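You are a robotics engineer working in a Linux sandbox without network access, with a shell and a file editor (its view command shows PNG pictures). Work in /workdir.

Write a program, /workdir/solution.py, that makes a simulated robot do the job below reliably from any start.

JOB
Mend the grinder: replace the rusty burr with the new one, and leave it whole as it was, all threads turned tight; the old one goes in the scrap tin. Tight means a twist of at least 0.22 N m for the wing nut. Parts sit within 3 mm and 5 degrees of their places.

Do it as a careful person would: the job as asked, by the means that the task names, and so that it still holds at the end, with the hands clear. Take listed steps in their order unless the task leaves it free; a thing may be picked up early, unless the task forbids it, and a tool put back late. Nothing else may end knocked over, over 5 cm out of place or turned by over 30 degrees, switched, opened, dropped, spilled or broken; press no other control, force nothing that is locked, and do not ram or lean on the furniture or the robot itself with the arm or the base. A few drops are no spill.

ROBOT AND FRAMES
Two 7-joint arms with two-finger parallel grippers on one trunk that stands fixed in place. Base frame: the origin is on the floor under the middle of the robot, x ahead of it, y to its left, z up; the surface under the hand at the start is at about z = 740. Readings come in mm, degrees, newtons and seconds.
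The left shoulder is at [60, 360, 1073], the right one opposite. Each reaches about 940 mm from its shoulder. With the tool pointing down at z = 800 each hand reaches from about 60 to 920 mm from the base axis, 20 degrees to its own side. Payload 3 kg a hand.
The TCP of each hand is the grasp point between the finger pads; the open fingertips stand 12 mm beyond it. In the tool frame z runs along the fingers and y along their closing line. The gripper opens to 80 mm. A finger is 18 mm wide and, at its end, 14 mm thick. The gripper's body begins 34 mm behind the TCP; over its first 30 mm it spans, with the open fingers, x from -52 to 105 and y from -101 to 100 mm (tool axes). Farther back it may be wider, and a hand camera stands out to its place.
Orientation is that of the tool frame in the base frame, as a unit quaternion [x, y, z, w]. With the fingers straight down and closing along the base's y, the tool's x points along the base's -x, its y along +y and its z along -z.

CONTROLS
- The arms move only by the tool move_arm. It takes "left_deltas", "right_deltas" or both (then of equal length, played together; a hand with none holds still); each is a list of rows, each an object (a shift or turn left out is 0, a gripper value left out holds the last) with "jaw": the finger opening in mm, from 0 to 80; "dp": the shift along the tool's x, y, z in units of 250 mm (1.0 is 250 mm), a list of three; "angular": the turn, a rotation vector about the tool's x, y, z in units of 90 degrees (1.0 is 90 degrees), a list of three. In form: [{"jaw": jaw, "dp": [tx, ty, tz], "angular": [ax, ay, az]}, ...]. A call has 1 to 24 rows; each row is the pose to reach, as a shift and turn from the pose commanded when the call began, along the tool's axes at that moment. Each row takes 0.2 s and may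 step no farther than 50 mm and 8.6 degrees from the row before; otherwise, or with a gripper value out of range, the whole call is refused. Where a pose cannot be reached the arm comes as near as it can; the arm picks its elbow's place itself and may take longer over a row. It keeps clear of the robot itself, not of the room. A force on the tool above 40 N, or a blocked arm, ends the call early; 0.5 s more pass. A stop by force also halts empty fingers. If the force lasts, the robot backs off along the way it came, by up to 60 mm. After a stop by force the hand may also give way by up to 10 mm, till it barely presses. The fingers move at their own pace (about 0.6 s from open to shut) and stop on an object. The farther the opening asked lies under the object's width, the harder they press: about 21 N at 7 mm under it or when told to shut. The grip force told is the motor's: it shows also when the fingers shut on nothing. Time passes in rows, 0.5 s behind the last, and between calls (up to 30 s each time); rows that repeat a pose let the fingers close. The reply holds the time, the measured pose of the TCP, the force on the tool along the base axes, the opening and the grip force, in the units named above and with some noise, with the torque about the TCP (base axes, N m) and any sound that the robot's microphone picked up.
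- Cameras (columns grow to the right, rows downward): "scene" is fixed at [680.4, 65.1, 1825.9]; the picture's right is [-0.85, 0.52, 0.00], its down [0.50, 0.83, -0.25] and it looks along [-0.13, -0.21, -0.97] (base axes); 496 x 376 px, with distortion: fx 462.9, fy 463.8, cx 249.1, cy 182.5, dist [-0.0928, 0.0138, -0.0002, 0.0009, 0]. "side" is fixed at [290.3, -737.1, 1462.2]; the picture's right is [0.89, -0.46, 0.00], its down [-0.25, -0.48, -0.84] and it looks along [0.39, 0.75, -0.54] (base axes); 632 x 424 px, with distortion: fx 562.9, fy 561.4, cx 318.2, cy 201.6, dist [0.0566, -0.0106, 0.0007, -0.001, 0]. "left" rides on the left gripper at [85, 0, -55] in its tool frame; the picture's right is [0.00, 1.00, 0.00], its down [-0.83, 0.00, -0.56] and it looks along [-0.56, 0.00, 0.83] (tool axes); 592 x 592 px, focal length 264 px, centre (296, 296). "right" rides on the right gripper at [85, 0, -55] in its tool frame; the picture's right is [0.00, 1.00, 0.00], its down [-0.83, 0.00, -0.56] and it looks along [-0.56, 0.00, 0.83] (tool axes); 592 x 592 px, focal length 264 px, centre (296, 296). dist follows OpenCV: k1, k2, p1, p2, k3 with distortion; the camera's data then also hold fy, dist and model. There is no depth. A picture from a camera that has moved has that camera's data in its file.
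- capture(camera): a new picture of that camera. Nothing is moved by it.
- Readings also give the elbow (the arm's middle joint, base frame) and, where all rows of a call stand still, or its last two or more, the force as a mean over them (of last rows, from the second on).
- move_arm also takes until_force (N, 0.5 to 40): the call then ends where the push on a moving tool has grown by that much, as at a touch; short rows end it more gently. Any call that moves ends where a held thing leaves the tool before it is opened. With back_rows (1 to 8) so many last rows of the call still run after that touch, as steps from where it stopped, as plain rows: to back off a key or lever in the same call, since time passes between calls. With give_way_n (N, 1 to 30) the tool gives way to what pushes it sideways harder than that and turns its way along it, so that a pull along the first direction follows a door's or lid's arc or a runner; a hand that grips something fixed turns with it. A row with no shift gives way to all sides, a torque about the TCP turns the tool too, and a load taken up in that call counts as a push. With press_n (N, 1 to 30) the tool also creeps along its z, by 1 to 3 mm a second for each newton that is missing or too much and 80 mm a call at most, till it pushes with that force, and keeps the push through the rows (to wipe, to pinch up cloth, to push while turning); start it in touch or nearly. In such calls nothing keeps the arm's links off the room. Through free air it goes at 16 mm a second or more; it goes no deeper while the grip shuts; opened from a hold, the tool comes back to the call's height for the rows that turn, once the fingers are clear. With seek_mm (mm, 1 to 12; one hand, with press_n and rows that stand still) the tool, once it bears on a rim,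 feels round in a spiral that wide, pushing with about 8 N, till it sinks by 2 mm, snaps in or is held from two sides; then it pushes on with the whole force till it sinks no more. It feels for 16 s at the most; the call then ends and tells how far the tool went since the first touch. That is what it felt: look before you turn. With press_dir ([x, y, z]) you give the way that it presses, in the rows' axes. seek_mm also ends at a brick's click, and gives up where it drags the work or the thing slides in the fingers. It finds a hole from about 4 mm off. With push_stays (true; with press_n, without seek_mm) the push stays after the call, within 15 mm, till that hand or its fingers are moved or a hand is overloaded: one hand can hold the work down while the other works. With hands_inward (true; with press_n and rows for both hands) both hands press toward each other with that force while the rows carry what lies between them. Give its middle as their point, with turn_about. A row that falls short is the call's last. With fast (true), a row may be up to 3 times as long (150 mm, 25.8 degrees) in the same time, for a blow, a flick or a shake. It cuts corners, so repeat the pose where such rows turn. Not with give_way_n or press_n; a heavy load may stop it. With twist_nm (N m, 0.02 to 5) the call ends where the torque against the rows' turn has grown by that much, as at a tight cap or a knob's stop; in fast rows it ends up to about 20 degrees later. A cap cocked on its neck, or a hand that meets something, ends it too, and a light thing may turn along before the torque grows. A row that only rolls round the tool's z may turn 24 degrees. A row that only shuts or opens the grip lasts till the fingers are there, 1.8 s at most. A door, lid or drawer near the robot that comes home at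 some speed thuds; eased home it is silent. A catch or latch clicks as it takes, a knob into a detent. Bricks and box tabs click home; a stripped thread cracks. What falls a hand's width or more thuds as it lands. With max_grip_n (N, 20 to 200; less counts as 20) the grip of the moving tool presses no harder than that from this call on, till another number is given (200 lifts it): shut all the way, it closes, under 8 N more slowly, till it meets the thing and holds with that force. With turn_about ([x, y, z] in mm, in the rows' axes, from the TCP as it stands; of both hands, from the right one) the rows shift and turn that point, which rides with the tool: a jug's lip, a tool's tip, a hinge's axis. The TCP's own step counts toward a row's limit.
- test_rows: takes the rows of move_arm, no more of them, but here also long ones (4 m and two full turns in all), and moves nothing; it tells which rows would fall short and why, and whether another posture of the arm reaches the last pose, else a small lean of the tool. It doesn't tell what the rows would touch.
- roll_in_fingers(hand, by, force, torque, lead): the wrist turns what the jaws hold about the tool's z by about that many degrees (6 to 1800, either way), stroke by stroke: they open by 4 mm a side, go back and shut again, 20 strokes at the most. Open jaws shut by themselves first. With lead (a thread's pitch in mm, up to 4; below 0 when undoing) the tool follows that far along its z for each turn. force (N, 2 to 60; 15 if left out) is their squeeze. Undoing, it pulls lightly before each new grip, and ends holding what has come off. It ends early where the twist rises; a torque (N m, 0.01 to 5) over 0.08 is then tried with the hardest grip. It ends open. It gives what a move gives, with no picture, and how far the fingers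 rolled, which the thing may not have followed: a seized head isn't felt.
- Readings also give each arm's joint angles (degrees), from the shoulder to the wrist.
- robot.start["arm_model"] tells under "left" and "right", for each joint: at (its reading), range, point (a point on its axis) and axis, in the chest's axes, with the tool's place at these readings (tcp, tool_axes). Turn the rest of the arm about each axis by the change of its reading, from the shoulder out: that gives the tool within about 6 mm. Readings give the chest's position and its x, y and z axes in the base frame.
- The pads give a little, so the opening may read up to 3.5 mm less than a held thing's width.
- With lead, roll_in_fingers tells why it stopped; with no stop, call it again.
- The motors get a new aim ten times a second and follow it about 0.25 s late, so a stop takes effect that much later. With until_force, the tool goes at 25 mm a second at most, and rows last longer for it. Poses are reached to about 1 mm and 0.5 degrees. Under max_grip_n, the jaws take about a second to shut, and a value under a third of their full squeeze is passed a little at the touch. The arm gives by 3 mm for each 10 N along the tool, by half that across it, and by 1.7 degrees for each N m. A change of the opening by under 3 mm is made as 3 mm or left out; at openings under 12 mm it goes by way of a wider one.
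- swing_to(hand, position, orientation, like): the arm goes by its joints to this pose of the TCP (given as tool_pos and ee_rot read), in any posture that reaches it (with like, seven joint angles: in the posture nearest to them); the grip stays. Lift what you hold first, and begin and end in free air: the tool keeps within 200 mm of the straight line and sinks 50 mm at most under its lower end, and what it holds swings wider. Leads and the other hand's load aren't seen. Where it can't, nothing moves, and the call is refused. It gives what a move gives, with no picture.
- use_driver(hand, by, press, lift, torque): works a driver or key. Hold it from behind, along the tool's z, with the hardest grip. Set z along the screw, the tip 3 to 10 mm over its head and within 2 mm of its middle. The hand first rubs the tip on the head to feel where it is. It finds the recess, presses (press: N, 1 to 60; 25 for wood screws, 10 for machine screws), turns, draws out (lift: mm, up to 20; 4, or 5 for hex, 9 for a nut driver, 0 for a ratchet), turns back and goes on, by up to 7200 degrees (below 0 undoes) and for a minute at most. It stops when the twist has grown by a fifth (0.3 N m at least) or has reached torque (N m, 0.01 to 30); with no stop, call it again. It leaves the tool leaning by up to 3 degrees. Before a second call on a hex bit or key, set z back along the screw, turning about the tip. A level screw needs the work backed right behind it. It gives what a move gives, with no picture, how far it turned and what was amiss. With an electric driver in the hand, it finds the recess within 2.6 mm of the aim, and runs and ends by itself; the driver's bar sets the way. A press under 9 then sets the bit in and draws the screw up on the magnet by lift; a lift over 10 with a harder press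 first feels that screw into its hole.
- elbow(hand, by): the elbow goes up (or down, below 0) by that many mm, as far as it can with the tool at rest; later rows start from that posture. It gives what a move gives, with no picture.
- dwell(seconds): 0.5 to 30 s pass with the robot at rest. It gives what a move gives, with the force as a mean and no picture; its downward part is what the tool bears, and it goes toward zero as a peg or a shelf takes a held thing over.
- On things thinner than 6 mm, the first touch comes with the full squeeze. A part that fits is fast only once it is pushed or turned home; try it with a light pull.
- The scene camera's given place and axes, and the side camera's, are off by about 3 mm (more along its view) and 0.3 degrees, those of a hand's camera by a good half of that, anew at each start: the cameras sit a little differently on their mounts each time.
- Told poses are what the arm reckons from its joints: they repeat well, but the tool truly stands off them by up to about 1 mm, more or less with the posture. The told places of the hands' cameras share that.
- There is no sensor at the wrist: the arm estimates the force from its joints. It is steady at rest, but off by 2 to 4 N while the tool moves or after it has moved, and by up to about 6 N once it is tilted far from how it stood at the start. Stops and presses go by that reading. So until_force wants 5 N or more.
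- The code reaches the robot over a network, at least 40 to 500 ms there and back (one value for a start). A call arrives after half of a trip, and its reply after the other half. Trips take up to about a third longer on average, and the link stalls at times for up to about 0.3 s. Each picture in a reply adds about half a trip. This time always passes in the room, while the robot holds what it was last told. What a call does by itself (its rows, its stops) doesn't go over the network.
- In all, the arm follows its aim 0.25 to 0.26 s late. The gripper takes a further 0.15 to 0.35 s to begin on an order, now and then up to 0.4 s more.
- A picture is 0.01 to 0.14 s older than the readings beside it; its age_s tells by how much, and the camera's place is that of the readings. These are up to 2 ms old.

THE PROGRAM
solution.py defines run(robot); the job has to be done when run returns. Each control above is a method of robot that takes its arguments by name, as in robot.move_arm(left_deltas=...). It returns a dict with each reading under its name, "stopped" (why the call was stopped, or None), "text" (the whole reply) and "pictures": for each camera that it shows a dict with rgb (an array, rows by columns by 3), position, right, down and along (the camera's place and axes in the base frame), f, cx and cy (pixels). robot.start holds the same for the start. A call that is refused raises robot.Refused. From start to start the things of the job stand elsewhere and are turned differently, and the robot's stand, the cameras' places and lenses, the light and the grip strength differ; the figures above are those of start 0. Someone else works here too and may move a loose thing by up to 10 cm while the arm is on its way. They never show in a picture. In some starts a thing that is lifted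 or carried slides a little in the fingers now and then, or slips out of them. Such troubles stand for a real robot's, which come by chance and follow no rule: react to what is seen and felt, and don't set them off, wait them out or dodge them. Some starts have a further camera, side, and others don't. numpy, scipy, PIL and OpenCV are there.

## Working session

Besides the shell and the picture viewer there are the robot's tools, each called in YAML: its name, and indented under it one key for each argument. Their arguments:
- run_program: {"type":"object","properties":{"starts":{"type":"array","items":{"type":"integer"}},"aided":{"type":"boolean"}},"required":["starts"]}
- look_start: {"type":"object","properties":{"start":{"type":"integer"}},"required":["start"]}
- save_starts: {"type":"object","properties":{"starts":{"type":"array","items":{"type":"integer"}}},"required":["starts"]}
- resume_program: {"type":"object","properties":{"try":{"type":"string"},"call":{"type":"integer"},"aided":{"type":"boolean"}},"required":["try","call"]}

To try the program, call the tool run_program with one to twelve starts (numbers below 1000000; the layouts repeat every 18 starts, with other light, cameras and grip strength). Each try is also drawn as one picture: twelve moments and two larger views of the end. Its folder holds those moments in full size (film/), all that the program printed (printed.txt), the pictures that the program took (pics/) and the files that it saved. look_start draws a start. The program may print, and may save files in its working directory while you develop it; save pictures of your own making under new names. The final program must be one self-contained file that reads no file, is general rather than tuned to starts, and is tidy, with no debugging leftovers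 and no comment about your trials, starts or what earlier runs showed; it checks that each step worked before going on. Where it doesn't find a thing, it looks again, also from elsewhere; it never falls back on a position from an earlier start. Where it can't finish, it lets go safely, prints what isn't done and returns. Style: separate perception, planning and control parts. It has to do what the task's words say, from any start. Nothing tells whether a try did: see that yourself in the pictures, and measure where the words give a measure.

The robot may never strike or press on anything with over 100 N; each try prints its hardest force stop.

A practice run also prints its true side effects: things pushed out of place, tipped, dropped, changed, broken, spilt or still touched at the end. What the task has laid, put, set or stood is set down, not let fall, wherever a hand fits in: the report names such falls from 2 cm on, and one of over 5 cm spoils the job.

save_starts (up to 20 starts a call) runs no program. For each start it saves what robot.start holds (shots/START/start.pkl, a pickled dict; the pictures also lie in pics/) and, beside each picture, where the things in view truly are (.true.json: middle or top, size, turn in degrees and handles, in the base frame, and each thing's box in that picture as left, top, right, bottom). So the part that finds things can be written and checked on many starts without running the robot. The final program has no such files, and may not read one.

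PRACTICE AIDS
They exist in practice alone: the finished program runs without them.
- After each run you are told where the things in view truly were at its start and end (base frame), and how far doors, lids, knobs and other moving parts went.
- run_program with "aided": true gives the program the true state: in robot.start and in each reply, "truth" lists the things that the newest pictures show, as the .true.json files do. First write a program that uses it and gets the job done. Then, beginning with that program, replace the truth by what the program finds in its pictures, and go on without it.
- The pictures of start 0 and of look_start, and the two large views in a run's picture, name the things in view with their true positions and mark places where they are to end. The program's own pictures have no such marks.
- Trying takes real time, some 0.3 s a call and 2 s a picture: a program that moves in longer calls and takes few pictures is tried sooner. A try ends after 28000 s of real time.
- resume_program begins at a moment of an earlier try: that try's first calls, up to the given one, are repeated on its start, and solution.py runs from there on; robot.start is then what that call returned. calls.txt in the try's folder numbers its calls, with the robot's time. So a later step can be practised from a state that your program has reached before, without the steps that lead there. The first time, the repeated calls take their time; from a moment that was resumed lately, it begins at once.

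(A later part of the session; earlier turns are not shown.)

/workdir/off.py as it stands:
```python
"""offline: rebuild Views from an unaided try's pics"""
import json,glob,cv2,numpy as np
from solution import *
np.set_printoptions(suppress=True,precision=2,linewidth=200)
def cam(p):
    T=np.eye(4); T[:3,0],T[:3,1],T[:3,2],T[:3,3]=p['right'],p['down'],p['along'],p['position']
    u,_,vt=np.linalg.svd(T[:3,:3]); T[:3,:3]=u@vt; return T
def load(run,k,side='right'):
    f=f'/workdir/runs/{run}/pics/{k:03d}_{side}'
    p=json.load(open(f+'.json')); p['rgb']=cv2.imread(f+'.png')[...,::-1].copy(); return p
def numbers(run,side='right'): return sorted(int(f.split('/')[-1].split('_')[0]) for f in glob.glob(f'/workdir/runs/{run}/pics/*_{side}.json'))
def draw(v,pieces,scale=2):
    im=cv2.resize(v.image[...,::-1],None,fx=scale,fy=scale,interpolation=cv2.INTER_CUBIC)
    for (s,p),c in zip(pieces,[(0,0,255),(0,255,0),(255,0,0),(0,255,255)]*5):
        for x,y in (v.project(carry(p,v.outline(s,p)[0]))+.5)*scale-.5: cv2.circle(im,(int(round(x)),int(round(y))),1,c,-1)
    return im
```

run_program:
  starts: [187,188,189,190,191,192,193,194,195,196,197,198]

```text
start 187: the program ran to its end; ended at 1376 s after 512 calls; force stops 1, the hardest at 40 N; side effects: none; picture: runs/059_start187/film.png
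truly, at the start (base frame, mm): burr middle [567.0, -90.0, 746.0], turned 137.0 degrees; grinder runner middle [720.0, -190.0, 861.0], turned -90.0 degrees; grinder bell middle [720.0, -190.0, 841.0], turned -90.0 degrees; grinder crank middle [720.0, -223.0, 916.0], turned -90.0 degrees; brass bush middle [720.0, -190.0, 909.0], turned -90.0 degrees; wing nut middle [720.0, -190.0, 924.0], turned -90.0 degrees; scrap tin top [677.0, 141.0, 744.0], turned -94.0 degrees
truly, at the end (base frame, mm): burr middle [720.0, -191.0, 811.0], turned 116.0 degrees; grinder runner middle [720.0, -189.0, 861.0], turned -90.0 degrees; grinder bell middle [720.0, -189.0, 841.0], turned -85.0 degrees; grinder crank middle [720.0, -222.0, 916.0], turned -91.0 degrees; brass bush middle [721.0, -189.0, 909.0], turned -91.0 degrees; wing nut middle [720.0, -190.0, 924.0], turned 16.0 degrees; rusty burr middle [677.0, 141.0, 750.0], turned -63.0 degrees; scrap tin top [677.0, 141.0, 744.0], turned -94.0 degrees; folded teal t-shirt middle [572.0, 705.0, 771.0], turned -89.0 degrees; folded teal t-shirt middle [575.0, 710.0, 750.0], turned -91.0 degrees
take off the crank: the crank slipped
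Done: the new burr is fitted, the nut is tight and the rusty burr is in the tin.

start 188: the program ran to its end; ended at 1395 s after 570 calls; force stops 0; side effects: none; picture: runs/059_start188/film.png
truly, at the start (base frame, mm): burr middle [626.0, -137.0, 746.0], turned 144.0 degrees; grinder runner middle [720.0, 10.0, 861.0], turned -90.0 degrees; grinder bell middle [720.0, 10.0, 841.0], turned -90.0 degrees; grinder crank middle [720.0, -23.0, 916.0], turned -90.0 degrees; brass bush middle [720.0, 10.0, 909.0], turned -90.0 degrees; wing nut middle [720.0, 10.0, 924.0], turned -90.0 degrees; scrap tin top [661.0, 217.0, 744.0], turned -109.0 degrees
truly, at the end (base frame, mm): burr middle [720.0, 11.0, 811.0], turned 114.0 degrees; grinder runner middle [720.0, 11.0, 861.0], turned -90.0 degrees; grinder bell middle [721.0, 10.0, 841.0], turned -79.0 degrees; grinder crank middle [721.0, -22.0, 916.0], turned -90.0 degrees; brass bush middle [721.0, 11.0, 909.0], turned -82.0 degrees; wing nut middle [720.0, 10.0, 924.0], turned 33.0 degrees; rusty burr middle [664.0, 217.0, 750.0], turned 6.0 degrees; scrap tin top [661.0, 217.0, 744.0], turned -109.0 degrees
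fit the bush: the bush slipped
Done: the new burr is fitted, the nut is tight and the rusty burr is in the tin.

start 189: the program ran to its end; ended at 1264 s after 548 calls; force stops 0; side effects: none; picture: runs/059_start189/film.png
truly, at the start (base frame, mm): burr middle [748.0, 0.0, 746.0], turned -33.0 degrees; grinder runner middle [770.0, -140.0, 861.0], turned -90.0 degrees; grinder bell middle [770.0, -140.0, 841.0], turned -90.0 degrees; grinder crank middle [770.0, -173.0, 916.0], turned -90.0 degrees; brass bush middle [770.0, -140.0, 909.0], turned -90.0 degrees; wing nut middle [770.0, -140.0, 924.0], turned -90.0 degrees; scrap tin top [759.0, 181.0, 744.0], turned -80.0 degrees; scrap tin middle [759.0, 181.0, 752.0], turned -80.0 degrees
truly, at the end (base frame, mm): burr middle [770.0, -141.0, 811.0], turned -30.0 degrees; grinder runner middle [770.0, -139.0, 861.0], turned -91.0 degrees; grinder bell middle [771.0, -141.0, 841.0], turned -90.0 degrees; grinder crank middle [770.0, -172.0, 916.0], turned -91.0 degrees; brass bush middle [771.0, -140.0, 909.0], turned -92.0 degrees; wing nut middle [770.0, -140.0, 924.0], turned 15.0 degrees; rusty burr middle [761.0, 179.0, 750.0], turned -49.0 degrees; scrap tin top [759.0, 181.0, 744.0], turned -80.0 degrees; folded teal t-shirt middle [622.0, 755.0, 771.0], turned -89.0 degrees; folded teal t-shirt middle [625.0, 759.0, 750.0], turned -91.0 degrees
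fit the new burr: the hand was held up on its way
Done: the new burr is fitted, the nut is tight and the rusty burr is in the tin.
withdraw: the hand was held up on its way

start 190: the program ran to its end; ended at 1422 s after 566 calls; force stops 0; side effects: none; picture: runs/059_start190/film.png
truly, at the start (base frame, mm): burr middle [806.0, -142.0, 746.0], turned -36.0 degrees; grinder runner middle [720.0, -190.0, 861.0], turned -90.0 degrees; grinder bell middle [720.0, -190.0, 841.0], turned -90.0 degrees; grinder crank middle [720.0, -223.0, 916.0], turned -90.0 degrees; brass bush middle [720.0, -190.0, 909.0], turned -90.0 degrees; wing nut middle [720.0, -190.0, 924.0], turned -90.0 degrees; scrap tin top [755.0, 93.0, 744.0], turned -80.0 degrees
truly, at the end (base frame, mm): burr middle [720.0, -189.0, 811.0], turned 162.0 degrees; grinder runner middle [720.0, -190.0, 861.0], turned -90.0 degrees; grinder bell middle [720.0, -190.0, 841.0], turned -96.0 degrees; grinder crank middle [720.0, -223.0, 916.0], turned -91.0 degrees; brass bush middle [721.0, -190.0, 909.0], turned -93.0 degrees; wing nut middle [720.0, -190.0, 924.0], turned 13.0 degrees; rusty burr middle [754.0, 94.0, 750.0], turned -50.0 degrees; scrap tin top [755.0, 93.0, 744.0], turned -80.0 degrees; folded teal t-shirt middle [572.0, 705.0, 771.0], turned -89.0 degrees; folded teal t-shirt middle [575.0, 709.0, 750.0], turned -91.0 degrees
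fit the runner: the runner slipped
Done: the new burr is fitted, the nut is tight and the rusty burr is in the tin.

start 191: the program ran to its end; ended at 1296 s after 501 calls; force stops 0; side effects: none; picture: runs/059_start191/film.png
truly, at the start (base frame, mm): burr middle [611.0, -138.0, 746.0], turned -69.0 degrees; grinder runner middle [820.0, -140.0, 861.0], turned -90.0 degrees; grinder bell middle [820.0, -140.0, 841.0], turned -90.0 degrees; grinder crank middle [820.0, -173.0, 916.0], turned -90.0 degrees; brass bush middle [820.0, -140.0, 909.0], turned -90.0 degrees; wing nut middle [820.0, -140.0, 924.0], turned -90.0 degrees; scrap tin top [756.0, -2.0, 744.0], turned -169.0 degrees; scrap tin middle [756.0, -2.0, 752.0], turned -169.0 degrees
truly, at the end (base frame, mm): burr middle [820.0, -139.0, 811.0], turned -86.0 degrees; grinder runner middle [820.0, -140.0, 861.0], turned -90.0 degrees; grinder bell middle [821.0, -140.0, 841.0], turned -87.0 degrees; grinder crank middle [820.0, -173.0, 916.0], turned -90.0 degrees; brass bush middle [821.0, -140.0, 909.0], turned 180.0 degrees; wing nut middle [820.0, -140.0, 924.0], turned 19.0 degrees; rusty burr middle [756.0, -2.0, 750.0], turned -49.0 degrees; scrap tin top [756.0, -2.0, 744.0], turned -169.0 degrees; folded teal t-shirt middle [672.0, 755.0, 771.0], turned -89.0 degrees; folded teal t-shirt middle [675.0, 759.0, 750.0], turned -91.0 degrees
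Done: the new burr is fitted, the nut is tight and the rusty burr is in the tin.

start 192: the program ran to its end; ended at 1347 s after 545 calls; force stops 1, the hardest at 40 N; side effects: none; picture: runs/059_start192/film.png
truly, at the start (base frame, mm): burr middle [607.0, -71.0, 746.0], turned 165.0 degrees; grinder runner middle [670.0, -190.0, 861.0], turned -90.0 degrees; grinder bell middle [670.0, -190.0, 841.0], turned -90.0 degrees; grinder crank middle [670.0, -223.0, 916.0], turned -90.0 degrees; brass bush middle [670.0, -190.0, 909.0], turned -90.0 degrees; wing nut middle [670.0, -190.0, 924.0], turned -90.0 degrees; scrap tin top [775.0, 82.0, 744.0], turned -65.0 degrees; scrap tin middle [775.0, 82.0, 752.0], turned -65.0 degrees
truly, at the end (base frame, mm): burr middle [671.0, -190.0, 811.0], turned 122.0 degrees; grinder runner middle [669.0, -190.0, 861.0], turned -90.0 degrees; grinder bell middle [671.0, -190.0, 841.0], turned -51.0 degrees; grinder crank middle [669.0, -223.0, 916.0], turned -91.0 degrees; brass bush middle [671.0, -189.0, 909.0], turned -91.0 degrees; wing nut middle [670.0, -190.0, 924.0], turned -81.0 degrees; rusty burr middle [776.0, 82.0, 750.0], turned -20.0 degrees; scrap tin top [775.0, 82.0, 744.0], turned -65.0 degrees; folded teal t-shirt middle [522.0, 705.0, 771.0], turned -89.0 degrees; folded teal t-shirt middle [525.0, 710.0, 750.0], turned -91.0 degrees
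take off the bell: the bell slipped
Done: the new burr is fitted, the nut is tight and the rusty burr is in the tin.

start 193: the program ran to its end; ended at 1286 s after 555 calls; force stops 0; side effects: none; picture: runs/059_start193/film.png
truly, at the start (base frame, mm): burr middle [769.0, -170.0, 746.0], turned 23.0 degrees; grinder runner middle [770.0, -40.0, 861.0], turned -90.0 degrees; grinder bell middle [770.0, -40.0, 841.0], turned -90.0 degrees; grinder crank middle [770.0, -73.0, 916.0], turned -90.0 degrees; brass bush middle [770.0, -40.0, 909.0], turned -90.0 degrees; wing nut middle [770.0, -40.0, 924.0], turned -90.0 degrees; scrap tin top [632.0, 192.0, 744.0], turned -120.0 degrees; scrap tin middle [632.0, 192.0, 752.0], turned -120.0 degrees
truly, at the end (base frame, mm): burr middle [771.0, -40.0, 811.0], turned -32.0 degrees; grinder runner middle [770.0, -39.0, 861.0], turned -90.0 degrees; grinder bell middle [770.0, -39.0, 841.0], turned -92.0 degrees; grinder crank middle [771.0, -72.0, 916.0], turned -90.0 degrees; brass bush middle [771.0, -40.0, 909.0], turned -92.0 degrees; wing nut middle [770.0, -40.0, 924.0], turned 25.0 degrees; rusty burr middle [632.0, 193.0, 750.0], turned 0.0 degrees; scrap tin top [632.0, 192.0, 744.0], turned -120.0 degrees; folded teal t-shirt middle [622.0, 855.0, 771.0], turned -89.0 degrees; folded teal t-shirt middle [625.0, 859.0, 750.0], turned -91.0 degrees
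fit the new burr: the new burr slipped
fit the runner: the runner slipped
Done: the new burr is fitted, the nut is tight and the rusty burr is in the tin.
withdraw: the hand was held up on its way

start 194: the program ran to its end; ended at 1295 s after 512 calls; force stops 0; side effects: none; picture: runs/059_start194/film.png
truly, at the start (base frame, mm): burr middle [585.0, 32.0, 746.0], turned -63.0 degrees; grinder runner middle [670.0, -140.0, 861.0], turned -90.0 degrees; grinder bell middle [670.0, -140.0, 841.0], turned -90.0 degrees; grinder crank middle [670.0, -173.0, 916.0], turned -90.0 degrees; brass bush middle [670.0, -140.0, 909.0], turned -90.0 degrees; wing nut middle [670.0, -140.0, 924.0], turned -90.0 degrees; scrap tin top [721.0, 58.0, 744.0], turned -82.0 degrees
truly, at the end (base frame, mm): burr middle [670.0, -139.0, 811.0], turned -106.0 degrees; grinder runner middle [671.0, -139.0, 861.0], turned -91.0 degrees; grinder bell middle [670.0, -139.0, 841.0], turned -114.0 degrees; grinder crank middle [670.0, -172.0, 916.0], turned -92.0 degrees; brass bush middle [671.0, -140.0, 909.0], turned -91.0 degrees; wing nut middle [670.0, -140.0, 924.0], turned 129.0 degrees; rusty burr middle [722.0, 57.0, 750.0], turned -67.0 degrees; scrap tin top [721.0, 58.0, 744.0], turned -82.0 degrees; folded teal t-shirt middle [522.0, 755.0, 771.0], turned -89.0 degrees; folded teal t-shirt middle [525.0, 759.0, 750.0], turned -91.0 degrees
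Done: the new burr is fitted, the nut is tight and the rusty burr is in the tin.

start 195: the program ran to its end; ended at 1198 s after 507 calls; force stops 0; side effects: none; picture: runs/059_start195/film.png
truly, at the start (base frame, mm): burr middle [651.0, -131.0, 746.0], turned 151.0 degrees; grinder runner middle [720.0, 10.0, 861.0], turned -90.0 degrees; grinder bell middle [720.0, 10.0, 841.0], turned -90.0 degrees; grinder crank middle [720.0, -23.0, 916.0], turned -90.0 degrees; brass bush middle [720.0, 10.0, 909.0], turned -90.0 degrees; wing nut middle [720.0, 10.0, 924.0], turned -90.0 degrees; scrap tin top [645.0, 279.0, 744.0], turned -102.0 degrees; scrap tin middle [645.0, 279.0, 752.0], turned -102.0 degrees
truly, at the end (base frame, mm): burr middle [721.0, 11.0, 811.0], turned 105.0 degrees; grinder runner middle [720.0, 11.0, 861.0], turned -90.0 degrees; grinder bell middle [721.0, 10.0, 841.0], turned -97.0 degrees; grinder crank middle [721.0, -22.0, 916.0], turned -90.0 degrees; brass bush middle [721.0, 11.0, 909.0], turned -88.0 degrees; wing nut middle [720.0, 10.0, 924.0], turned 34.0 degrees; rusty burr middle [645.0, 280.0, 750.0], turned 3.0 degrees; scrap tin top [645.0, 279.0, 744.0], turned -102.0 degrees; folded teal t-shirt middle [572.0, 905.0, 771.0], turned -89.0 degrees
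Done: the new burr is fitted, the nut is tight and the rusty burr is in the tin.
withdraw: the hand was held up on its way

start 196: the program ran to its end; ended at 1285 s after 538 calls; force stops 0; side effects: none; picture: runs/059_start196/film.png
truly, at the start (base frame, mm): burr middle [515.0, -106.0, 746.0], turned 60.0 degrees; grinder runner middle [670.0, -240.0, 861.0], turned -90.0 degrees; grinder bell middle [670.0, -240.0, 841.0], turned -90.0 degrees; grinder crank middle [670.0, -273.0, 916.0], turned -90.0 degrees; brass bush middle [670.0, -240.0, 909.0], turned -90.0 degrees; wing nut middle [670.0, -240.0, 924.0], turned -90.0 degrees; scrap tin top [642.0, -86.0, 744.0], turned 80.0 degrees; scrap tin middle [642.0, -86.0, 752.0], turned 80.0 degrees
truly, at the end (base frame, mm): burr middle [671.0, -240.0, 811.0], turned 54.0 degrees; grinder runner middle [670.0, -240.0, 861.0], turned -90.0 degrees; grinder bell middle [670.0, -240.0, 841.0], turned -89.0 degrees; grinder crank middle [670.0, -273.0, 916.0], turned -91.0 degrees; brass bush middle [671.0, -240.0, 909.0], turned -90.0 degrees; wing nut middle [670.0, -240.0, 924.0], turned 15.0 degrees; rusty burr middle [644.0, -84.0, 750.0], turned -100.0 degrees; scrap tin top [643.0, -86.0, 744.0], turned 80.0 degrees
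Done: the new burr is fitted, the nut is tight and the rusty burr is in the tin.

start 197: the program ran to its end; ended at 1264 s after 546 calls; force stops 0; side effects: none; picture: runs/059_start197/film.png
truly, at the start (base frame, mm): burr middle [505.0, -163.0, 746.0], turned -54.0 degrees; grinder runner middle [670.0, -190.0, 861.0], turned -90.0 degrees; grinder bell middle [670.0, -190.0, 841.0], turned -90.0 degrees; grinder crank middle [670.0, -223.0, 916.0], turned -90.0 degrees; brass bush middle [670.0, -190.0, 909.0], turned -90.0 degrees; wing nut middle [670.0, -190.0, 924.0], turned -90.0 degrees; scrap tin top [681.0, 18.0, 744.0], turned -179.0 degrees
truly, at the end (base frame, mm): burr middle [670.0, -191.0, 811.0], turned -25.0 degrees; grinder runner middle [669.0, -190.0, 861.0], turned -90.0 degrees; grinder bell middle [671.0, -190.0, 841.0], turned -104.0 degrees; grinder crank middle [669.0, -223.0, 916.0], turned -91.0 degrees; brass bush middle [671.0, -190.0, 909.0], turned -91.0 degrees; wing nut middle [670.0, -190.0, 924.0], turned 15.0 degrees; rusty burr middle [681.0, 18.0, 750.0], turned -103.0 degrees; scrap tin top [681.0, 18.0, 744.0], turned -179.0 degrees; folded teal t-shirt middle [522.0, 705.0, 771.0], turned -89.0 degrees; folded teal t-shirt middle [525.0, 709.0, 750.0], turned -91.0 degrees
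Done: the new burr is fitted, the nut is tight and the rusty burr is in the tin.

start 198: the program ran to its end; ended at 1177 s after 498 calls; force stops 0; side effects: none; picture: runs/059_start198/film.png
truly, at the start (base frame, mm): burr middle [617.0, -82.0, 746.0], turned 121.0 degrees; grinder runner middle [670.0, -190.0, 861.0], turned -90.0 degrees; grinder bell middle [670.0, -190.0, 841.0], turned -90.0 degrees; grinder crank middle [670.0, -223.0, 916.0], turned -90.0 degrees; brass bush middle [670.0, -190.0, 909.0], turned -90.0 degrees; wing nut middle [670.0, -190.0, 924.0], turned -90.0 degrees; scrap tin top [597.0, 129.0, 744.0], turned -57.0 degrees; scrap tin middle [597.0, 129.0, 752.0], turned -57.0 degrees
truly, at the end (base frame, mm): burr middle [671.0, -189.0, 811.0], turned 90.0 degrees; grinder runner middle [671.0, -189.0, 861.0], turned -90.0 degrees; grinder bell middle [670.0, -190.0, 841.0], turned -99.0 degrees; grinder crank middle [671.0, -222.0, 916.0], turned -90.0 degrees; brass bush middle [671.0, -189.0, 909.0], turned -91.0 degrees; wing nut middle [670.0, -190.0, 924.0], turned 19.0 degrees; rusty burr middle [596.0, 130.0, 750.0], turned -42.0 degrees; scrap tin top [597.0, 129.0, 744.0], turned -57.0 degrees; folded teal t-shirt middle [522.0, 705.0, 771.0], turned -89.0 degrees; folded teal t-shirt middle [525.0, 710.0, 750.0], turned -91.0 degrees
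Done: the new burr is fitted, the nut is tight and the rusty burr is in the tin.
```

```bash
cd /workdir && cmp solution.py solution_059.py && echo same; ls runs/059_start187 | head; cat tl2.py; head -5 runs/059_start187/calls.txt; grep -n -i -E "force on the tool|above|40 N|stopp" runs/059_start187/calls.txt | head -20; grep -n -i -E "force on the tool|above|40 N|stopp" runs/059_start192/calls.txt | head -20
```

```text
same
calls.txt
film
film.png
pics
printed.txt
solution.py
from off import *
import sys
run=sys.argv[1]; a,b=int(sys.argv[2]),int(sys.argv[3])
out=[]
ks=sorted([(k,'right') for k in numbers(run)]+[(k,'left') for k in numbers(run,'left')])
caps=[int(l.split()[0]) for l in open(f'runs/{run}/calls.txt') if 'capture' in l]
ks=ks[len(ks)-len(caps):]
for (k,s),c in zip(ks,caps):
    if not a<c<b: continue
    p=load(run,k,s); T=cam(p); tool=T@inverse(CAMERA_MOUNT)
    out.append('c%d%s(%d) %s l%.0f'%(c,s[0],k,' '.join(map(str,tool[:3,3].round().astype(int))),180-tilt_of(tool)))
print('; '.join(out))
1 4.3 s move_arm
2 6.4 s move_arm
3 6.7 s capture
4 10.6 s move_arm
5 10.9 s capture
```

View /workdir/runs/059_start192/film.png

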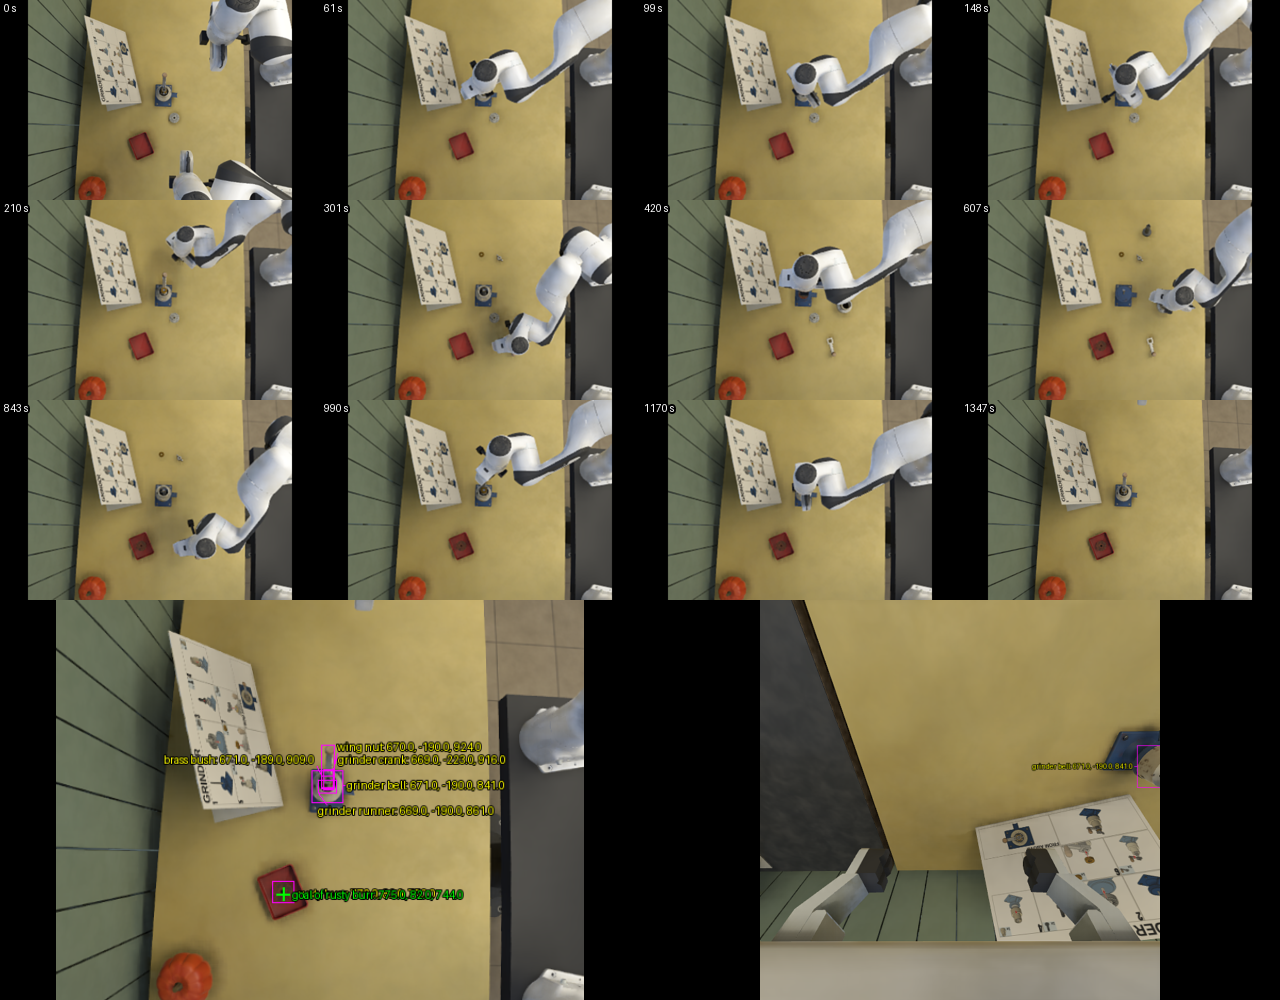

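```bash
cd /workdir && for s in 187 192; do echo == $s; sed -E 's/^[0-9]+ [0-9.]+ s //' runs/059_start$s/calls.txt | sort | uniq -c; cat runs/059_start$s/printed.txt; ls runs/059_start$s/film; done; ls -la runs/059_start187/pics | head -8; cat runs/059_start187/pics/$(ls runs/059_start187/pics | grep json | sed -n 8p)
```

```text
== 187
     82 capture
      2 dwell
    428 move_arm
take off the crank: the crank slipped
Done: the new burr is fitted, the nut is tight and the rusty burr is in the tin.
00_0s.png
01_65s.png
02_102s.png
03_148s.png
04_208s.png
05_291s.png
06_468s.png
07_673s.png
08_883s.png
09_1035s.png
10_1220s.png
11_1376s.png
== 192
     83 capture
      5 dwell
    457 move_arm
take off the bell: the bell slipped
Done: the new burr is fitted, the nut is tight and the rusty burr is in the tin.
00_0s.png
01_61s.png
02_99s.png
03_148s.png
04_210s.png
05_301s.png
06_420s.png
07_607s.png
08_843s.png
09_990s.png
10_1170s.png
11_1347s.png
total 34920
drwxr-xr-x 2 agent agent  12288 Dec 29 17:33 .
drwxr-xr-x 4 agent agent   4096 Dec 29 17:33 ..
-rw-r--r-- 1 agent agent    194 Jan  1  1970 000_left.json
-rw-r--r-- 1 agent agent 453828 Jan  1  1970 000_left.png
-rw-r--r-- 1 agent agent    193 Jan  1  1970 000_right.json
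-rw-r--r-- 1 agent agent 403255 Jan  1  1970 000_right.png
-rw-r--r-- 1 agent agent    275 Jan  1  1970 000_scene.json
{"position": [677.9, -115.7, 1018.4], "right": [0.8652, 0.5014, -0.0009], "down": [0.4152, -0.7155, 0.5618], "along": [0.281, -0.4865, -0.8273], "f": 263.6, "cx": 296.0, "cy": 296.0, "age_s": 0.119}
```

```bash
cd /workdir && python3 tl2.py 059_start187 80 180; echo; sed -n 108,150p runs/059_start187/calls.txt | tr '\n' ';'; echo; echo; python3 tl2.py 059_start192 100 200; echo; sed -n 125,175p runs/059_start192/calls.txt | tr '\n' ';'; echo; grep dwell runs/059_start187/calls.txt runs/059_start192/calls.txt; cat x3.txt x1.txt | head -20
```

```text
c90r(117) 669 -421 783 l0; c96r(124) 669 -420 788 l1; c100r(129) 719 -190 935 l0; c114r(145) 603 -367 980 l0; c116r(148) 600 -350 870 l0; c118r(150) 620 -383 870 l0; c120r(153) 672 -358 844 l0; c122r(155) 672 -358 804 l0; c130r(164) 579 -558 804 l0; c135r(169) 580 -558 808 l0; c138r(173) 719 -190 903 l45; c152r(188) 469 60 842 l45; c157r(194) 469 60 847 l45; c160r(197) 720 -190 937 l0; c171r(209) 669 -700 860 l0; c176r(214) 668 -700 870 l1

108 292.6 s move_arm;109 295.7 s move_arm;110 298.9 s move_arm;111 303.8 s move_arm;112 305.6 s dwell;113 307.9 s move_arm;114 308.2 s capture;115 328.7 s move_arm;116 329.0 s capture;117 332.7 s move_arm;118 333.0 s capture;119 356.8 s move_arm;120 357.1 s capture;121 359.2 s move_arm;122 359.6 s capture;123 362.4 s move_arm;124 366.8 s move_arm;125 368.2 s move_arm;126 370.2 s move_arm;127 374.2 s move_arm;128 376.2 s move_arm;129 380.7 s move_arm;130 381.0 s capture;131 383.5 s move_arm;132 387.4 s move_arm;133 389.1 s move_arm;134 391.7 s move_arm;135 392.0 s capture;136 395.3 s move_arm;137 399.9 s move_arm;138 400.2 s capture;139 401.9 s move_arm;140 406.4 s move_arm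;141 407.8 s move_arm;142 409.2 s move_arm;143 410.7 s move_arm;144 412.1 s move_arm;145 413.9 s move_arm;146 415.4 s move_arm;147 421.0 s move_arm;148 422.8 s move_arm;149 425.2 s move_arm;150 430.9 s move_arm;

c113r(142) 520 47 781 l0; c119r(149) 519 48 788 l0; c122r(152) 671 -190 903 l45; c136r(168) 671 -189 1007 l0; c138r(170) 670 -189 1008 l0; c140r(172) 671 -189 1007 l0; c142r(174) 671 -189 903 l45; c153r(187) 451 -140 843 l45; c158r(192) 451 -141 847 l45; c162r(197) 670 -188 937 l0; c176r(212) 550 -560 859 l0; c181r(217) 550 -561 863 l0; c185r(222) 672 -193 848 l56; c196r(234) 455 -143 866 l56

125 317.9 s move_arm;126 319.2 s move_arm;127 320.5 s move_arm;128 321.8 s move_arm;129 323.5 s move_arm;130 324.7 s move_arm;131 327.2 s move_arm;132 328.9 s dwell;133 330.8 s move_arm;134 336.3 s move_arm;135 339.6 s move_arm;136 339.8 s capture;137 343.9 s move_arm;138 344.1 s capture;139 348.3 s move_arm;140 348.5 s capture;141 352.6 s move_arm;142 352.7 s capture;143 354.3 s move_arm;144 358.5 s move_arm;145 359.8 s move_arm;146 361.5 s move_arm;147 362.8 s move_arm;148 368.3 s move_arm;149 369.9 s move_arm;150 372.2 s move_arm;151 377.7 s move_arm;152 379.6 s move_arm;153 379.7 s capture;154 381.6 s move_arm;155 385.1 s move_arm;156 386.8 s move_arm;157 389.2 s move_arm;158 389.4 s capture;159 392.0 s move_arm;160 397.5 s move_arm;161 398.6 s move_arm;162 398.8 s capture;163 400.5 s move_arm;164 401.8 s move_arm;165 403.1 s move_arm;166 404.4 s move_arm;167 408.8 s move_arm;168 410.1 s move_arm;169 411.8 s move_arm;170 413.1 s move_arm;171 418.5 s move_arm;172 419.6 s move_arm;173 422.1 s move_arm;174 427.6 s move_arm;175 429.5 s move_arm;
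runs/059_start187/calls.txt:112 305.6 s dwell
runs/059_start187/calls.txt:512 1375.8 s dwell
runs/059_start192/calls.txt:132 328.9 s dwell
runs/059_start192/calls.txt:421 971.2 s dwell
runs/059_start192/calls.txt:423 974.1 s dwell
runs/059_start192/calls.txt:425 978.0 s dwell
runs/059_start192/calls.txt:545 1346.9 s dwell
for h in job.hands: h.aim=h.tool; h.mounts=[]; h.part=None
w.nut.lose(shift(710,-200,790)); job.run()
for h in job.hands: h.aim=h.tool
w.nut.lose(w.nut.pose); job.run()
```

```bash
cd /workdir && cat > probe.py <<'E'
def run(robot):
    s = robot.start
    print([l for l in s['text'].split('\n') if 'stop' in l or 'sound' in l], s.get('right_tool_pos'), s.get('right_ft_force'), s.get('right_finger_gap'))
E
cp probe.py solution.py
```

```text
(no output)
```

resume_program:
  try: "059_start187"
  call: 135

```text
start 187: the program ran to its end; ended at 392 s after 0 calls; force stops 0; side effects: none; picture: runs/060_start187/film.png
truly, at the start (base frame, mm): burr middle [567.0, -90.0, 746.0], turned 137.0 degrees; grinder runner middle [720.0, -190.0, 861.0], turned -90.0 degrees; grinder bell middle [720.0, -190.0, 841.0], turned -90.0 degrees; grinder crank middle [720.0, -223.0, 916.0], turned -90.0 degrees; brass bush middle [720.0, -190.0, 909.0], turned -90.0 degrees; wing nut middle [720.0, -190.0, 924.0], turned -90.0 degrees; scrap tin top [677.0, 141.0, 744.0], turned -94.0 degrees
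truly, at the end (base frame, mm): burr middle [567.0, -90.0, 746.0], turned 137.0 degrees; grinder runner middle [720.0, -189.0, 861.0], turned -90.0 degrees; grinder bell middle [720.0, -190.0, 841.0], turned -90.0 degrees; grinder crank middle [549.0, -541.0, 764.0], turned -31.0 degrees; brass bush middle [670.0, -421.0, 744.0], turned -135.0 degrees; wing nut middle [569.0, -361.0, 751.0], turned 137.0 degrees; scrap tin top [677.0, 141.0, 744.0], turned -94.0 degrees; folded teal t-shirt middle [572.0, 705.0, 771.0], turned -89.0 degrees; folded teal t-shirt middle [575.0, 710.0, 750.0], turned -91.0 degrees
[] [580.5, -558.2, 807.9] [1.9, 0.7, -0.2] 42.4
```

resume_program:
  try: "059_start192"
  call: 158

```text
start 192: the program ran to its end; ended at 390 s after 0 calls; force stops 1, the hardest at 40 N; side effects: none; picture: runs/061_start192/film.png
truly, at the start (base frame, mm): burr middle [607.0, -71.0, 746.0], turned 165.0 degrees; grinder runner middle [670.0, -190.0, 861.0], turned -90.0 degrees; grinder bell middle [670.0, -190.0, 841.0], turned -90.0 degrees; grinder crank middle [670.0, -223.0, 916.0], turned -90.0 degrees; brass bush middle [670.0, -190.0, 909.0], turned -90.0 degrees; wing nut middle [670.0, -190.0, 924.0], turned -90.0 degrees; scrap tin top [775.0, 82.0, 744.0], turned -65.0 degrees; scrap tin middle [775.0, 82.0, 752.0], turned -65.0 degrees
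truly, at the end (base frame, mm): burr middle [607.0, -71.0, 746.0], turned 165.0 degrees; grinder runner middle [669.0, -189.0, 861.0], turned -90.0 degrees; grinder bell middle [450.0, -141.0, 781.0], turned -12.0 degrees; grinder crank middle [511.0, 79.0, 764.0], turned 105.0 degrees; brass bush middle [689.0, -421.0, 744.0], turned -135.0 degrees; wing nut middle [588.0, -402.0, 751.0], turned 134.0 degrees; scrap tin top [775.0, 82.0, 744.0], turned -65.0 degrees; folded teal t-shirt middle [522.0, 705.0, 771.0], turned -89.0 degrees; folded teal t-shirt middle [525.0, 710.0, 750.0], turned -91.0 degrees; scrap tin middle [775.0, 82.0, 752.0], turned -65.0 degrees
[] [450.0, -140.2, 847.3] [1.2, -1.6, -1.9] 74.9
```

resume_program:
  try: "059_start192"
  call: 132

```text
start 192: the program ran to its end; ended at 329 s after 0 calls; force stops 1, the hardest at 40 N; side effects: none; picture: runs/062_start192/film.png
truly, at the start (base frame, mm): burr middle [607.0, -71.0, 746.0], turned 165.0 degrees; grinder runner middle [670.0, -190.0, 861.0], turned -90.0 degrees; grinder bell middle [670.0, -190.0, 841.0], turned -90.0 degrees; grinder crank middle [670.0, -223.0, 916.0], turned -90.0 degrees; brass bush middle [670.0, -190.0, 909.0], turned -90.0 degrees; wing nut middle [670.0, -190.0, 924.0], turned -90.0 degrees; scrap tin top [775.0, 82.0, 744.0], turned -65.0 degrees; scrap tin middle [775.0, 82.0, 752.0], turned -65.0 degrees
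truly, at the end (base frame, mm): burr middle [607.0, -71.0, 746.0], turned 165.0 degrees; grinder runner middle [669.0, -189.0, 861.0], turned -90.0 degrees; grinder bell middle [670.0, -190.0, 841.0], turned -90.0 degrees; grinder crank middle [511.0, 79.0, 764.0], turned 105.0 degrees; brass bush middle [689.0, -421.0, 744.0], turned -135.0 degrees; wing nut middle [588.0, -402.0, 751.0], turned 134.0 degrees; scrap tin top [775.0, 82.0, 744.0], turned -65.0 degrees; grinder leaflet middle [936.0, -319.0, 873.0], turned -74.0 degrees; scrap tin middle [775.0, 82.0, 752.0], turned -65.0 degrees; folded teal t-shirt middle [522.0, 705.0, 771.0], turned -89.0 degrees; folded teal t-shirt middle [525.0, 710.0, 750.0], turned -91.0 degrees
['stops so far: 1, the hardest at 40 N'] [670.2, -190.0, 919.5] [2.7, -2.1, 0.0] 9.3
```

```bash
cd /workdir && python3 tl2.py 059_start187 175 520; echo; python3 tl2.py 059_start192 0 125; sed -n 60,131p runs/059_start192/calls.txt | awk '{printf "%s:%.1f%s ",$1,$2-p,($4=="move_arm"?"":substr($4,1,1)); p=$2}'; echo; echo;  sed -n 135,420p runs/059_start187/calls.txt | awk '{printf "%s:%.1f%s ",$1,$2-p,($4=="move_arm"?"":substr($4,1,1)); p=$2}'
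```

```text
60:171.8 61:3.3 62:2.2 63:2.6 64:1.7 65:3.1 66:2.8 67:5.5 68:5.4 69:1.1 70:0.2c 71:1.7 72:1.2 73:3.5 74:1.7 75:2.6 76:0.2c 77:3.3 78:2.9 79:0.2c 80:1.5 81:1.2 82:4.3 83:1.3 84:1.2 85:1.7 86:1.3 87:2.3 88:2.4 89:5.1 90:0.2c 91:1.6 92:1.2 93:3.8 94:1.7 95:2.4 96:0.2c 97:2.9 98:5.5 99:1.3 100:0.1c 101:2.6 102:1.3 103:4.2 104:1.3 105:1.3 106:1.6 107:1.3 108:2.9 109:2.5 110:5.4 111:5.5 112:2.3 113:0.1c 114:1.8 115:1.2 116:3.7 117:2.0 118:2.5 119:0.2c 120:3.2 121:3.4 122:0.2c 123:1.5 124:1.3 125:4.4 126:1.3 127:1.3 128:1.3 129:1.7 130:1.2 131:2.5 

135:392.0c 136:3.3 137:4.6 138:0.3c 139:1.7 140:4.5 141:1.4 142:1.4 143:1.5 144:1.4 145:1.8 146:1.5 147:5.6 148:1.8 149:2.4 150:5.7 151:1.6 152:0.3c 153:2.3 154:3.7 155:1.8 156:2.6 157:0.3c 158:2.3 159:4.8 160:0.3c 161:2.1 162:4.4 163:1.4 164:1.8 165:1.5 166:5.6 167:1.2 168:2.8 169:5.7 170:3.2 171:0.3c 172:2.6 173:4.0 174:1.9 175:2.6 176:0.3c 177:21.5 178:5.6 179:1.2 180:0.4c 181:1.6 182:4.5 183:1.4 184:1.4 185:1.5 186:2.3 187:1.4 188:5.6 189:1.7 190:2.7 191:5.7 192:1.0 193:0.3c 194:2.3 195:3.4 196:1.9 197:2.6 198:0.4c 199:2.7 200:4.7 201:0.3c 202:2.0 203:0.3c 204:1.8 205:4.6 206:1.4 207:1.4 208:1.5 209:1.4 210:2.0 211:4.0 212:5.2 213:0.3c 214:4.1 215:1.4 216:1.4 217:1.4 218:4.0 219:1.8 220:2.6 221:0.3c 222:5.7 223:3.4 224:0.3c 225:1.8 226:0.3c 227:1.7 228:4.7 229:1.4 230:2.3 231:4.0 232:3.0 233:3.0 234:0.3c 235:2.2 236:3.5 237:1.9 238:2.6 239:0.3c 240:2.6 241:4.7 242:0.3c 243:1.7 244:0.4c 245:2.1 246:4.4 247:1.4 248:1.8 249:4.1 250:2.1 251:5.6 252:1.2 253:0.4c 254:1.9 255:0.4c 256:2.5 257:0.3c 258:1.9 259:1.5 260:1.4 261:1.4 262:3.2 263:5.7 264:5.6 265:2.1 266:3.3 267:1.8 268:2.6 269:0.3c 270:2.2 271:5.6 272:0.4c 273:2.5 274:0.3c 275:3.6 276:4.6 277:1.4 278:1.8 279:4.1 280:3.0 281:5.6 282:2.6 283:0.4c 284:1.8 285:0.3c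 286:3.0 287:0.3c 288:2.2 289:1.4 290:1.5 291:1.4 292:3.2 293:5.6 294:5.6 295:3.9 296:1.8 297:2.6 298:0.4c 299:5.8 300:0.3c 301:1.9 302:0.3c 303:2.2 304:1.4 305:1.4 306:4.4 307:1.4 308:2.4 309:4.0 310:2.9 311:5.6 312:1.1 313:0.3c 314:2.0 315:0.3c 316:3.2 317:5.6 318:5.6 319:3.4 320:0.3c 321:2.3 322:1.4 323:1.4 324:1.5 325:2.9 326:1.9 327:1.8 328:2.6 329:0.3c 330:2.0 331:5.6 332:2.9 333:0.3c 334:2.0 335:0.3c 336:2.7 337:1.5 338:4.4 339:1.4 340:1.4 341:2.0 342:4.1 343:2.3 344:5.7 345:1.1 346:0.4c 347:1.7 348:0.4c 349:3.4 350:3.6 351:0.3c 352:1.9 353:1.5 354:1.4 355:1.4 356:2.7 357:2.8 358:1.4 359:1.6 360:2.6 361:0.4c 362:3.2 363:5.6 364:2.2 365:0.3c 366:1.9 367:0.3c 368:1.8 369:1.5 370:4.6 371:1.4 372:1.4 373:1.8 374:4.0 375:2.2 376:5.1 377:0.3c 378:2.0 379:0.4c 380:2.8 381:0.3c 382:1.9 383:1.4 384:1.5 385:1.4 386:3.2 387:4.3 388:1.8 389:2.6 390:0.3c 391:2.0 392:3.8 393:0.3c 394:2.5 395:0.3c 396:3.4 397:1.5 398:4.6 399:1.4 400:1.5 401:1.4 402:2.1 403:4.0 404:2.9 405:5.7 406:5.0 407:0.3c 408:1.8 409:0.3c 410:2.9 411:0.3c 412:1.9 413:1.5 414:1.4 415:1.4 416:1.9 417:5.7 418:4.4 419:1.9 420:1.4 Traceback (most recent call last):
  File "/workdir/tl2.py", line 10, in <module>
    p=load(run,k,s); T=cam(p); tool=T@inverse(CAMERA_MOUNT)
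                                      ^^^^^^^
NameError: name 'inverse' is not defined. Did you mean: 'reversed'?
Traceback (most recent call last):
  File "/workdir/tl2.py", line 10, in <module>
    p=load(run,k,s); T=cam(p); tool=T@inverse(CAMERA_MOUNT)
                                      ^^^^^^^
NameError: name 'inverse' is not defined. Did you mean: 'reversed'?
```

resume_program:
  try: "059_start192"
  call: 130

```text
start 192: the program ran to its end; ended at 325 s after 0 calls; force stops 1, the hardest at 40 N; side effects: pm hopper is still touched; picture: runs/063_start192/film.png
truly, at the start (base frame, mm): burr middle [607.0, -71.0, 746.0], turned 165.0 degrees; grinder runner middle [670.0, -190.0, 861.0], turned -90.0 degrees; grinder bell middle [670.0, -190.0, 841.0], turned -90.0 degrees; grinder crank middle [670.0, -223.0, 916.0], turned -90.0 degrees; brass bush middle [670.0, -190.0, 909.0], turned -90.0 degrees; wing nut middle [670.0, -190.0, 924.0], turned -90.0 degrees; scrap tin top [775.0, 82.0, 744.0], turned -65.0 degrees; scrap tin middle [775.0, 82.0, 752.0], turned -65.0 degrees
truly, at the end (base frame, mm): burr middle [607.0, -71.0, 746.0], turned 165.0 degrees; grinder runner middle [670.0, -190.0, 861.0], turned -90.0 degrees; grinder bell middle [670.0, -191.0, 841.0], turned -90.0 degrees; grinder crank middle [511.0, 79.0, 764.0], turned 105.0 degrees; brass bush middle [689.0, -421.0, 744.0], turned -135.0 degrees; wing nut middle [588.0, -402.0, 751.0], turned 134.0 degrees; scrap tin top [775.0, 82.0, 744.0], turned -65.0 degrees; grinder leaflet middle [936.0, -319.0, 873.0], turned -74.0 degrees; scrap tin middle [775.0, 82.0, 752.0], turned -65.0 degrees; folded teal t-shirt middle [522.0, 705.0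, 771.0], turned -89.0 degrees; folded teal t-shirt middle [525.0, 710.0, 750.0], turned -91.0 degrees
['stops so far: 1, the hardest at 40 N'] [670.2, -189.4, 874.0] [2.5, -2.0, -3.2] 52.8
```

resume_program:
  try: "059_start187"
  call: 329

```text
start 187: the program ran to its end; ended at 862 s after 0 calls; force stops 0; side effects: none; picture: runs/064_start187/film.png
truly, at the start (base frame, mm): burr middle [567.0, -90.0, 746.0], turned 137.0 degrees; grinder runner middle [720.0, -190.0, 861.0], turned -90.0 degrees; grinder bell middle [720.0, -190.0, 841.0], turned -90.0 degrees; grinder crank middle [720.0, -223.0, 916.0], turned -90.0 degrees; brass bush middle [720.0, -190.0, 909.0], turned -90.0 degrees; wing nut middle [720.0, -190.0, 924.0], turned -90.0 degrees; scrap tin top [677.0, 141.0, 744.0], turned -94.0 degrees
truly, at the end (base frame, mm): burr middle [720.0, -189.0, 811.0], turned 113.0 degrees; grinder runner middle [757.0, -286.0, 759.0], turned 105.0 degrees; grinder bell middle [471.0, 60.0, 781.0], turned -32.0 degrees; grinder crank middle [549.0, -541.0, 764.0], turned -31.0 degrees; wing nut middle [569.0, -361.0, 751.0], turned 137.0 degrees; rusty burr middle [677.0, 140.0, 750.0], turned -63.0 degrees; scrap tin top [678.0, 141.0, 744.0], turned -94.0 degrees; grinder leaflet middle [954.0, -210.0, 873.0], turned -98.0 degrees; folded teal t-shirt middle [572.0, 705.0, 771.0], turned -89.0 degrees; folded teal t-shirt middle [575.0, 710.0, 750.0], turned -91.0 degrees; scrap tin middle [678.0, 141.0, 752.0], turned -94.0 degrees
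[] [720.5, -190.4, 998.8] [-1.1, 0.4, -1.6] 75.4
```

resume_program:
  try: "059_start192"
  call: 100

```text
start 192: the program ran to its end; ended at 260 s after 0 calls; force stops 1, the hardest at 40 N; side effects: none; picture: runs/065_start192/film.png
truly, at the start (base frame, mm): burr middle [607.0, -71.0, 746.0], turned 165.0 degrees; grinder runner middle [670.0, -190.0, 861.0], turned -90.0 degrees; grinder bell middle [670.0, -190.0, 841.0], turned -90.0 degrees; grinder crank middle [670.0, -223.0, 916.0], turned -90.0 degrees; brass bush middle [670.0, -190.0, 909.0], turned -90.0 degrees; wing nut middle [670.0, -190.0, 924.0], turned -90.0 degrees; scrap tin top [775.0, 82.0, 744.0], turned -65.0 degrees; scrap tin middle [775.0, 82.0, 752.0], turned -65.0 degrees
truly, at the end (base frame, mm): burr middle [607.0, -71.0, 746.0], turned 165.0 degrees; grinder runner middle [670.0, -190.0, 861.0], turned -90.0 degrees; grinder bell middle [670.0, -190.0, 841.0], turned -90.0 degrees; grinder crank middle [670.0, -224.0, 915.0], turned -90.0 degrees; brass bush middle [689.0, -421.0, 744.0], turned -135.0 degrees; wing nut middle [588.0, -402.0, 751.0], turned 134.0 degrees; scrap tin top [775.0, 82.0, 744.0], turned -65.0 degrees; grinder leaflet middle [936.0, -319.0, 873.0], turned -74.0 degrees; scrap tin middle [775.0, 82.0, 752.0], turned -65.0 degrees; folded teal t-shirt middle [522.0, 705.0, 771.0], turned -89.0 degrees; folded teal t-shirt middle [525.0, 710.0, 750.0], turned -91.0 degrees
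[] [670.4, -189.3, 933.7] [1.7, -0.6, -1.6] 44.8
```

resume_program:
  try: "059_start192"
  call: 122

```text
start 192: the program ran to its end; ended at 311 s after 0 calls; force stops 0; side effects: none; picture: runs/066_start192/film.png
truly, at the start (base frame, mm): burr middle [607.0, -71.0, 746.0], turned 165.0 degrees; grinder runner middle [670.0, -190.0, 861.0], turned -90.0 degrees; grinder bell middle [670.0, -190.0, 841.0], turned -90.0 degrees; grinder crank middle [670.0, -223.0, 916.0], turned -90.0 degrees; brass bush middle [670.0, -190.0, 909.0], turned -90.0 degrees; wing nut middle [670.0, -190.0, 924.0], turned -90.0 degrees; scrap tin top [775.0, 82.0, 744.0], turned -65.0 degrees; scrap tin middle [775.0, 82.0, 752.0], turned -65.0 degrees
truly, at the end (base frame, mm): burr middle [607.0, -71.0, 746.0], turned 165.0 degrees; grinder runner middle [670.0, -190.0, 861.0], turned -90.0 degrees; grinder bell middle [670.0, -190.0, 841.0], turned -90.0 degrees; grinder crank middle [511.0, 79.0, 764.0], turned 105.0 degrees; brass bush middle [689.0, -421.0, 744.0], turned -135.0 degrees; wing nut middle [588.0, -402.0, 751.0], turned 134.0 degrees; scrap tin top [775.0, 82.0, 744.0], turned -65.0 degrees; grinder leaflet middle [936.0, -319.0, 873.0], turned -74.0 degrees; scrap tin middle [775.0, 82.0, 752.0], turned -65.0 degrees; folded teal t-shirt middle [522.0, 705.0, 771.0], turned -89.0 degrees; folded teal t-shirt middle [525.0, 710.0, 750.0], turned -91.0 degrees
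[] [670.1, -189.1, 903.7] [2.2, -2.3, -0.1] 75.5
```

resume_program:
  try: "059_start192"
  call: 70

```text
start 192: the program ran to its end; ended at 200 s after 0 calls; force stops 0; side effects: pm nut is still touched; picture: runs/067_start192/film.png
truly, at the start (base frame, mm): burr middle [607.0, -71.0, 746.0], turned 165.0 degrees; grinder runner middle [670.0, -190.0, 861.0], turned -90.0 degrees; grinder bell middle [670.0, -190.0, 841.0], turned -90.0 degrees; grinder crank middle [670.0, -223.0, 916.0], turned -90.0 degrees; brass bush middle [670.0, -190.0, 909.0], turned -90.0 degrees; wing nut middle [670.0, -190.0, 924.0], turned -90.0 degrees; scrap tin top [775.0, 82.0, 744.0], turned -65.0 degrees; scrap tin middle [775.0, 82.0, 752.0], turned -65.0 degrees
truly, at the end (base frame, mm): burr middle [607.0, -71.0, 746.0], turned 165.0 degrees; grinder runner middle [670.0, -190.0, 861.0], turned -90.0 degrees; grinder bell middle [670.0, -190.0, 841.0], turned -90.0 degrees; grinder crank middle [670.0, -224.0, 915.0], turned -90.0 degrees; brass bush middle [669.0, -189.0, 910.0], turned -90.0 degrees; wing nut middle [590.0, -402.0, 782.0], turned 134.0 degrees; scrap tin top [775.0, 82.0, 744.0], turned -65.0 degrees; folded teal t-shirt middle [522.0, 705.0, 771.0], turned -89.0 degrees; grinder leaflet middle [936.0, -319.0, 873.0], turned -74.0 degrees; folded teal t-shirt middle [525.0, 710.0, 750.0], turned -91.0 degrees
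[] [589.9, -400.3, 792.6] [1.1, -1.1, -1.3] 45.1
```

resume_program:
  try: "059_start192"
  call: 95

```text
start 192: the program ran to its end; ended at 250 s after 0 calls; force stops 1, the hardest at 40 N; side effects: none; picture: runs/068_start192/film.png
truly, at the start (base frame, mm): burr middle [607.0, -71.0, 746.0], turned 165.0 degrees; grinder runner middle [670.0, -190.0, 861.0], turned -90.0 degrees; grinder bell middle [670.0, -190.0, 841.0], turned -90.0 degrees; grinder crank middle [670.0, -223.0, 916.0], turned -90.0 degrees; brass bush middle [670.0, -190.0, 909.0], turned -90.0 degrees; wing nut middle [670.0, -190.0, 924.0], turned -90.0 degrees; scrap tin top [775.0, 82.0, 744.0], turned -65.0 degrees; scrap tin middle [775.0, 82.0, 752.0], turned -65.0 degrees
truly, at the end (base frame, mm): burr middle [607.0, -71.0, 746.0], turned 165.0 degrees; grinder runner middle [670.0, -190.0, 861.0], turned -90.0 degrees; grinder bell middle [670.0, -190.0, 841.0], turned -90.0 degrees; grinder crank middle [670.0, -224.0, 915.0], turned -90.0 degrees; brass bush middle [689.0, -421.0, 744.0], turned -135.0 degrees; wing nut middle [588.0, -402.0, 751.0], turned 134.0 degrees; scrap tin top [775.0, 82.0, 744.0], turned -65.0 degrees; grinder leaflet middle [936.0, -319.0, 873.0], turned -74.0 degrees; folded teal t-shirt middle [522.0, 705.0, 771.0], turned -89.0 degrees; folded teal t-shirt middle [525.0, 710.0, 750.0], turned -91.0 degrees
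['stops so far: 1, the hardest at 40 N'] [688.6, -420.0, 787.9] [1.0, -0.5, -1.4] 44.8
```

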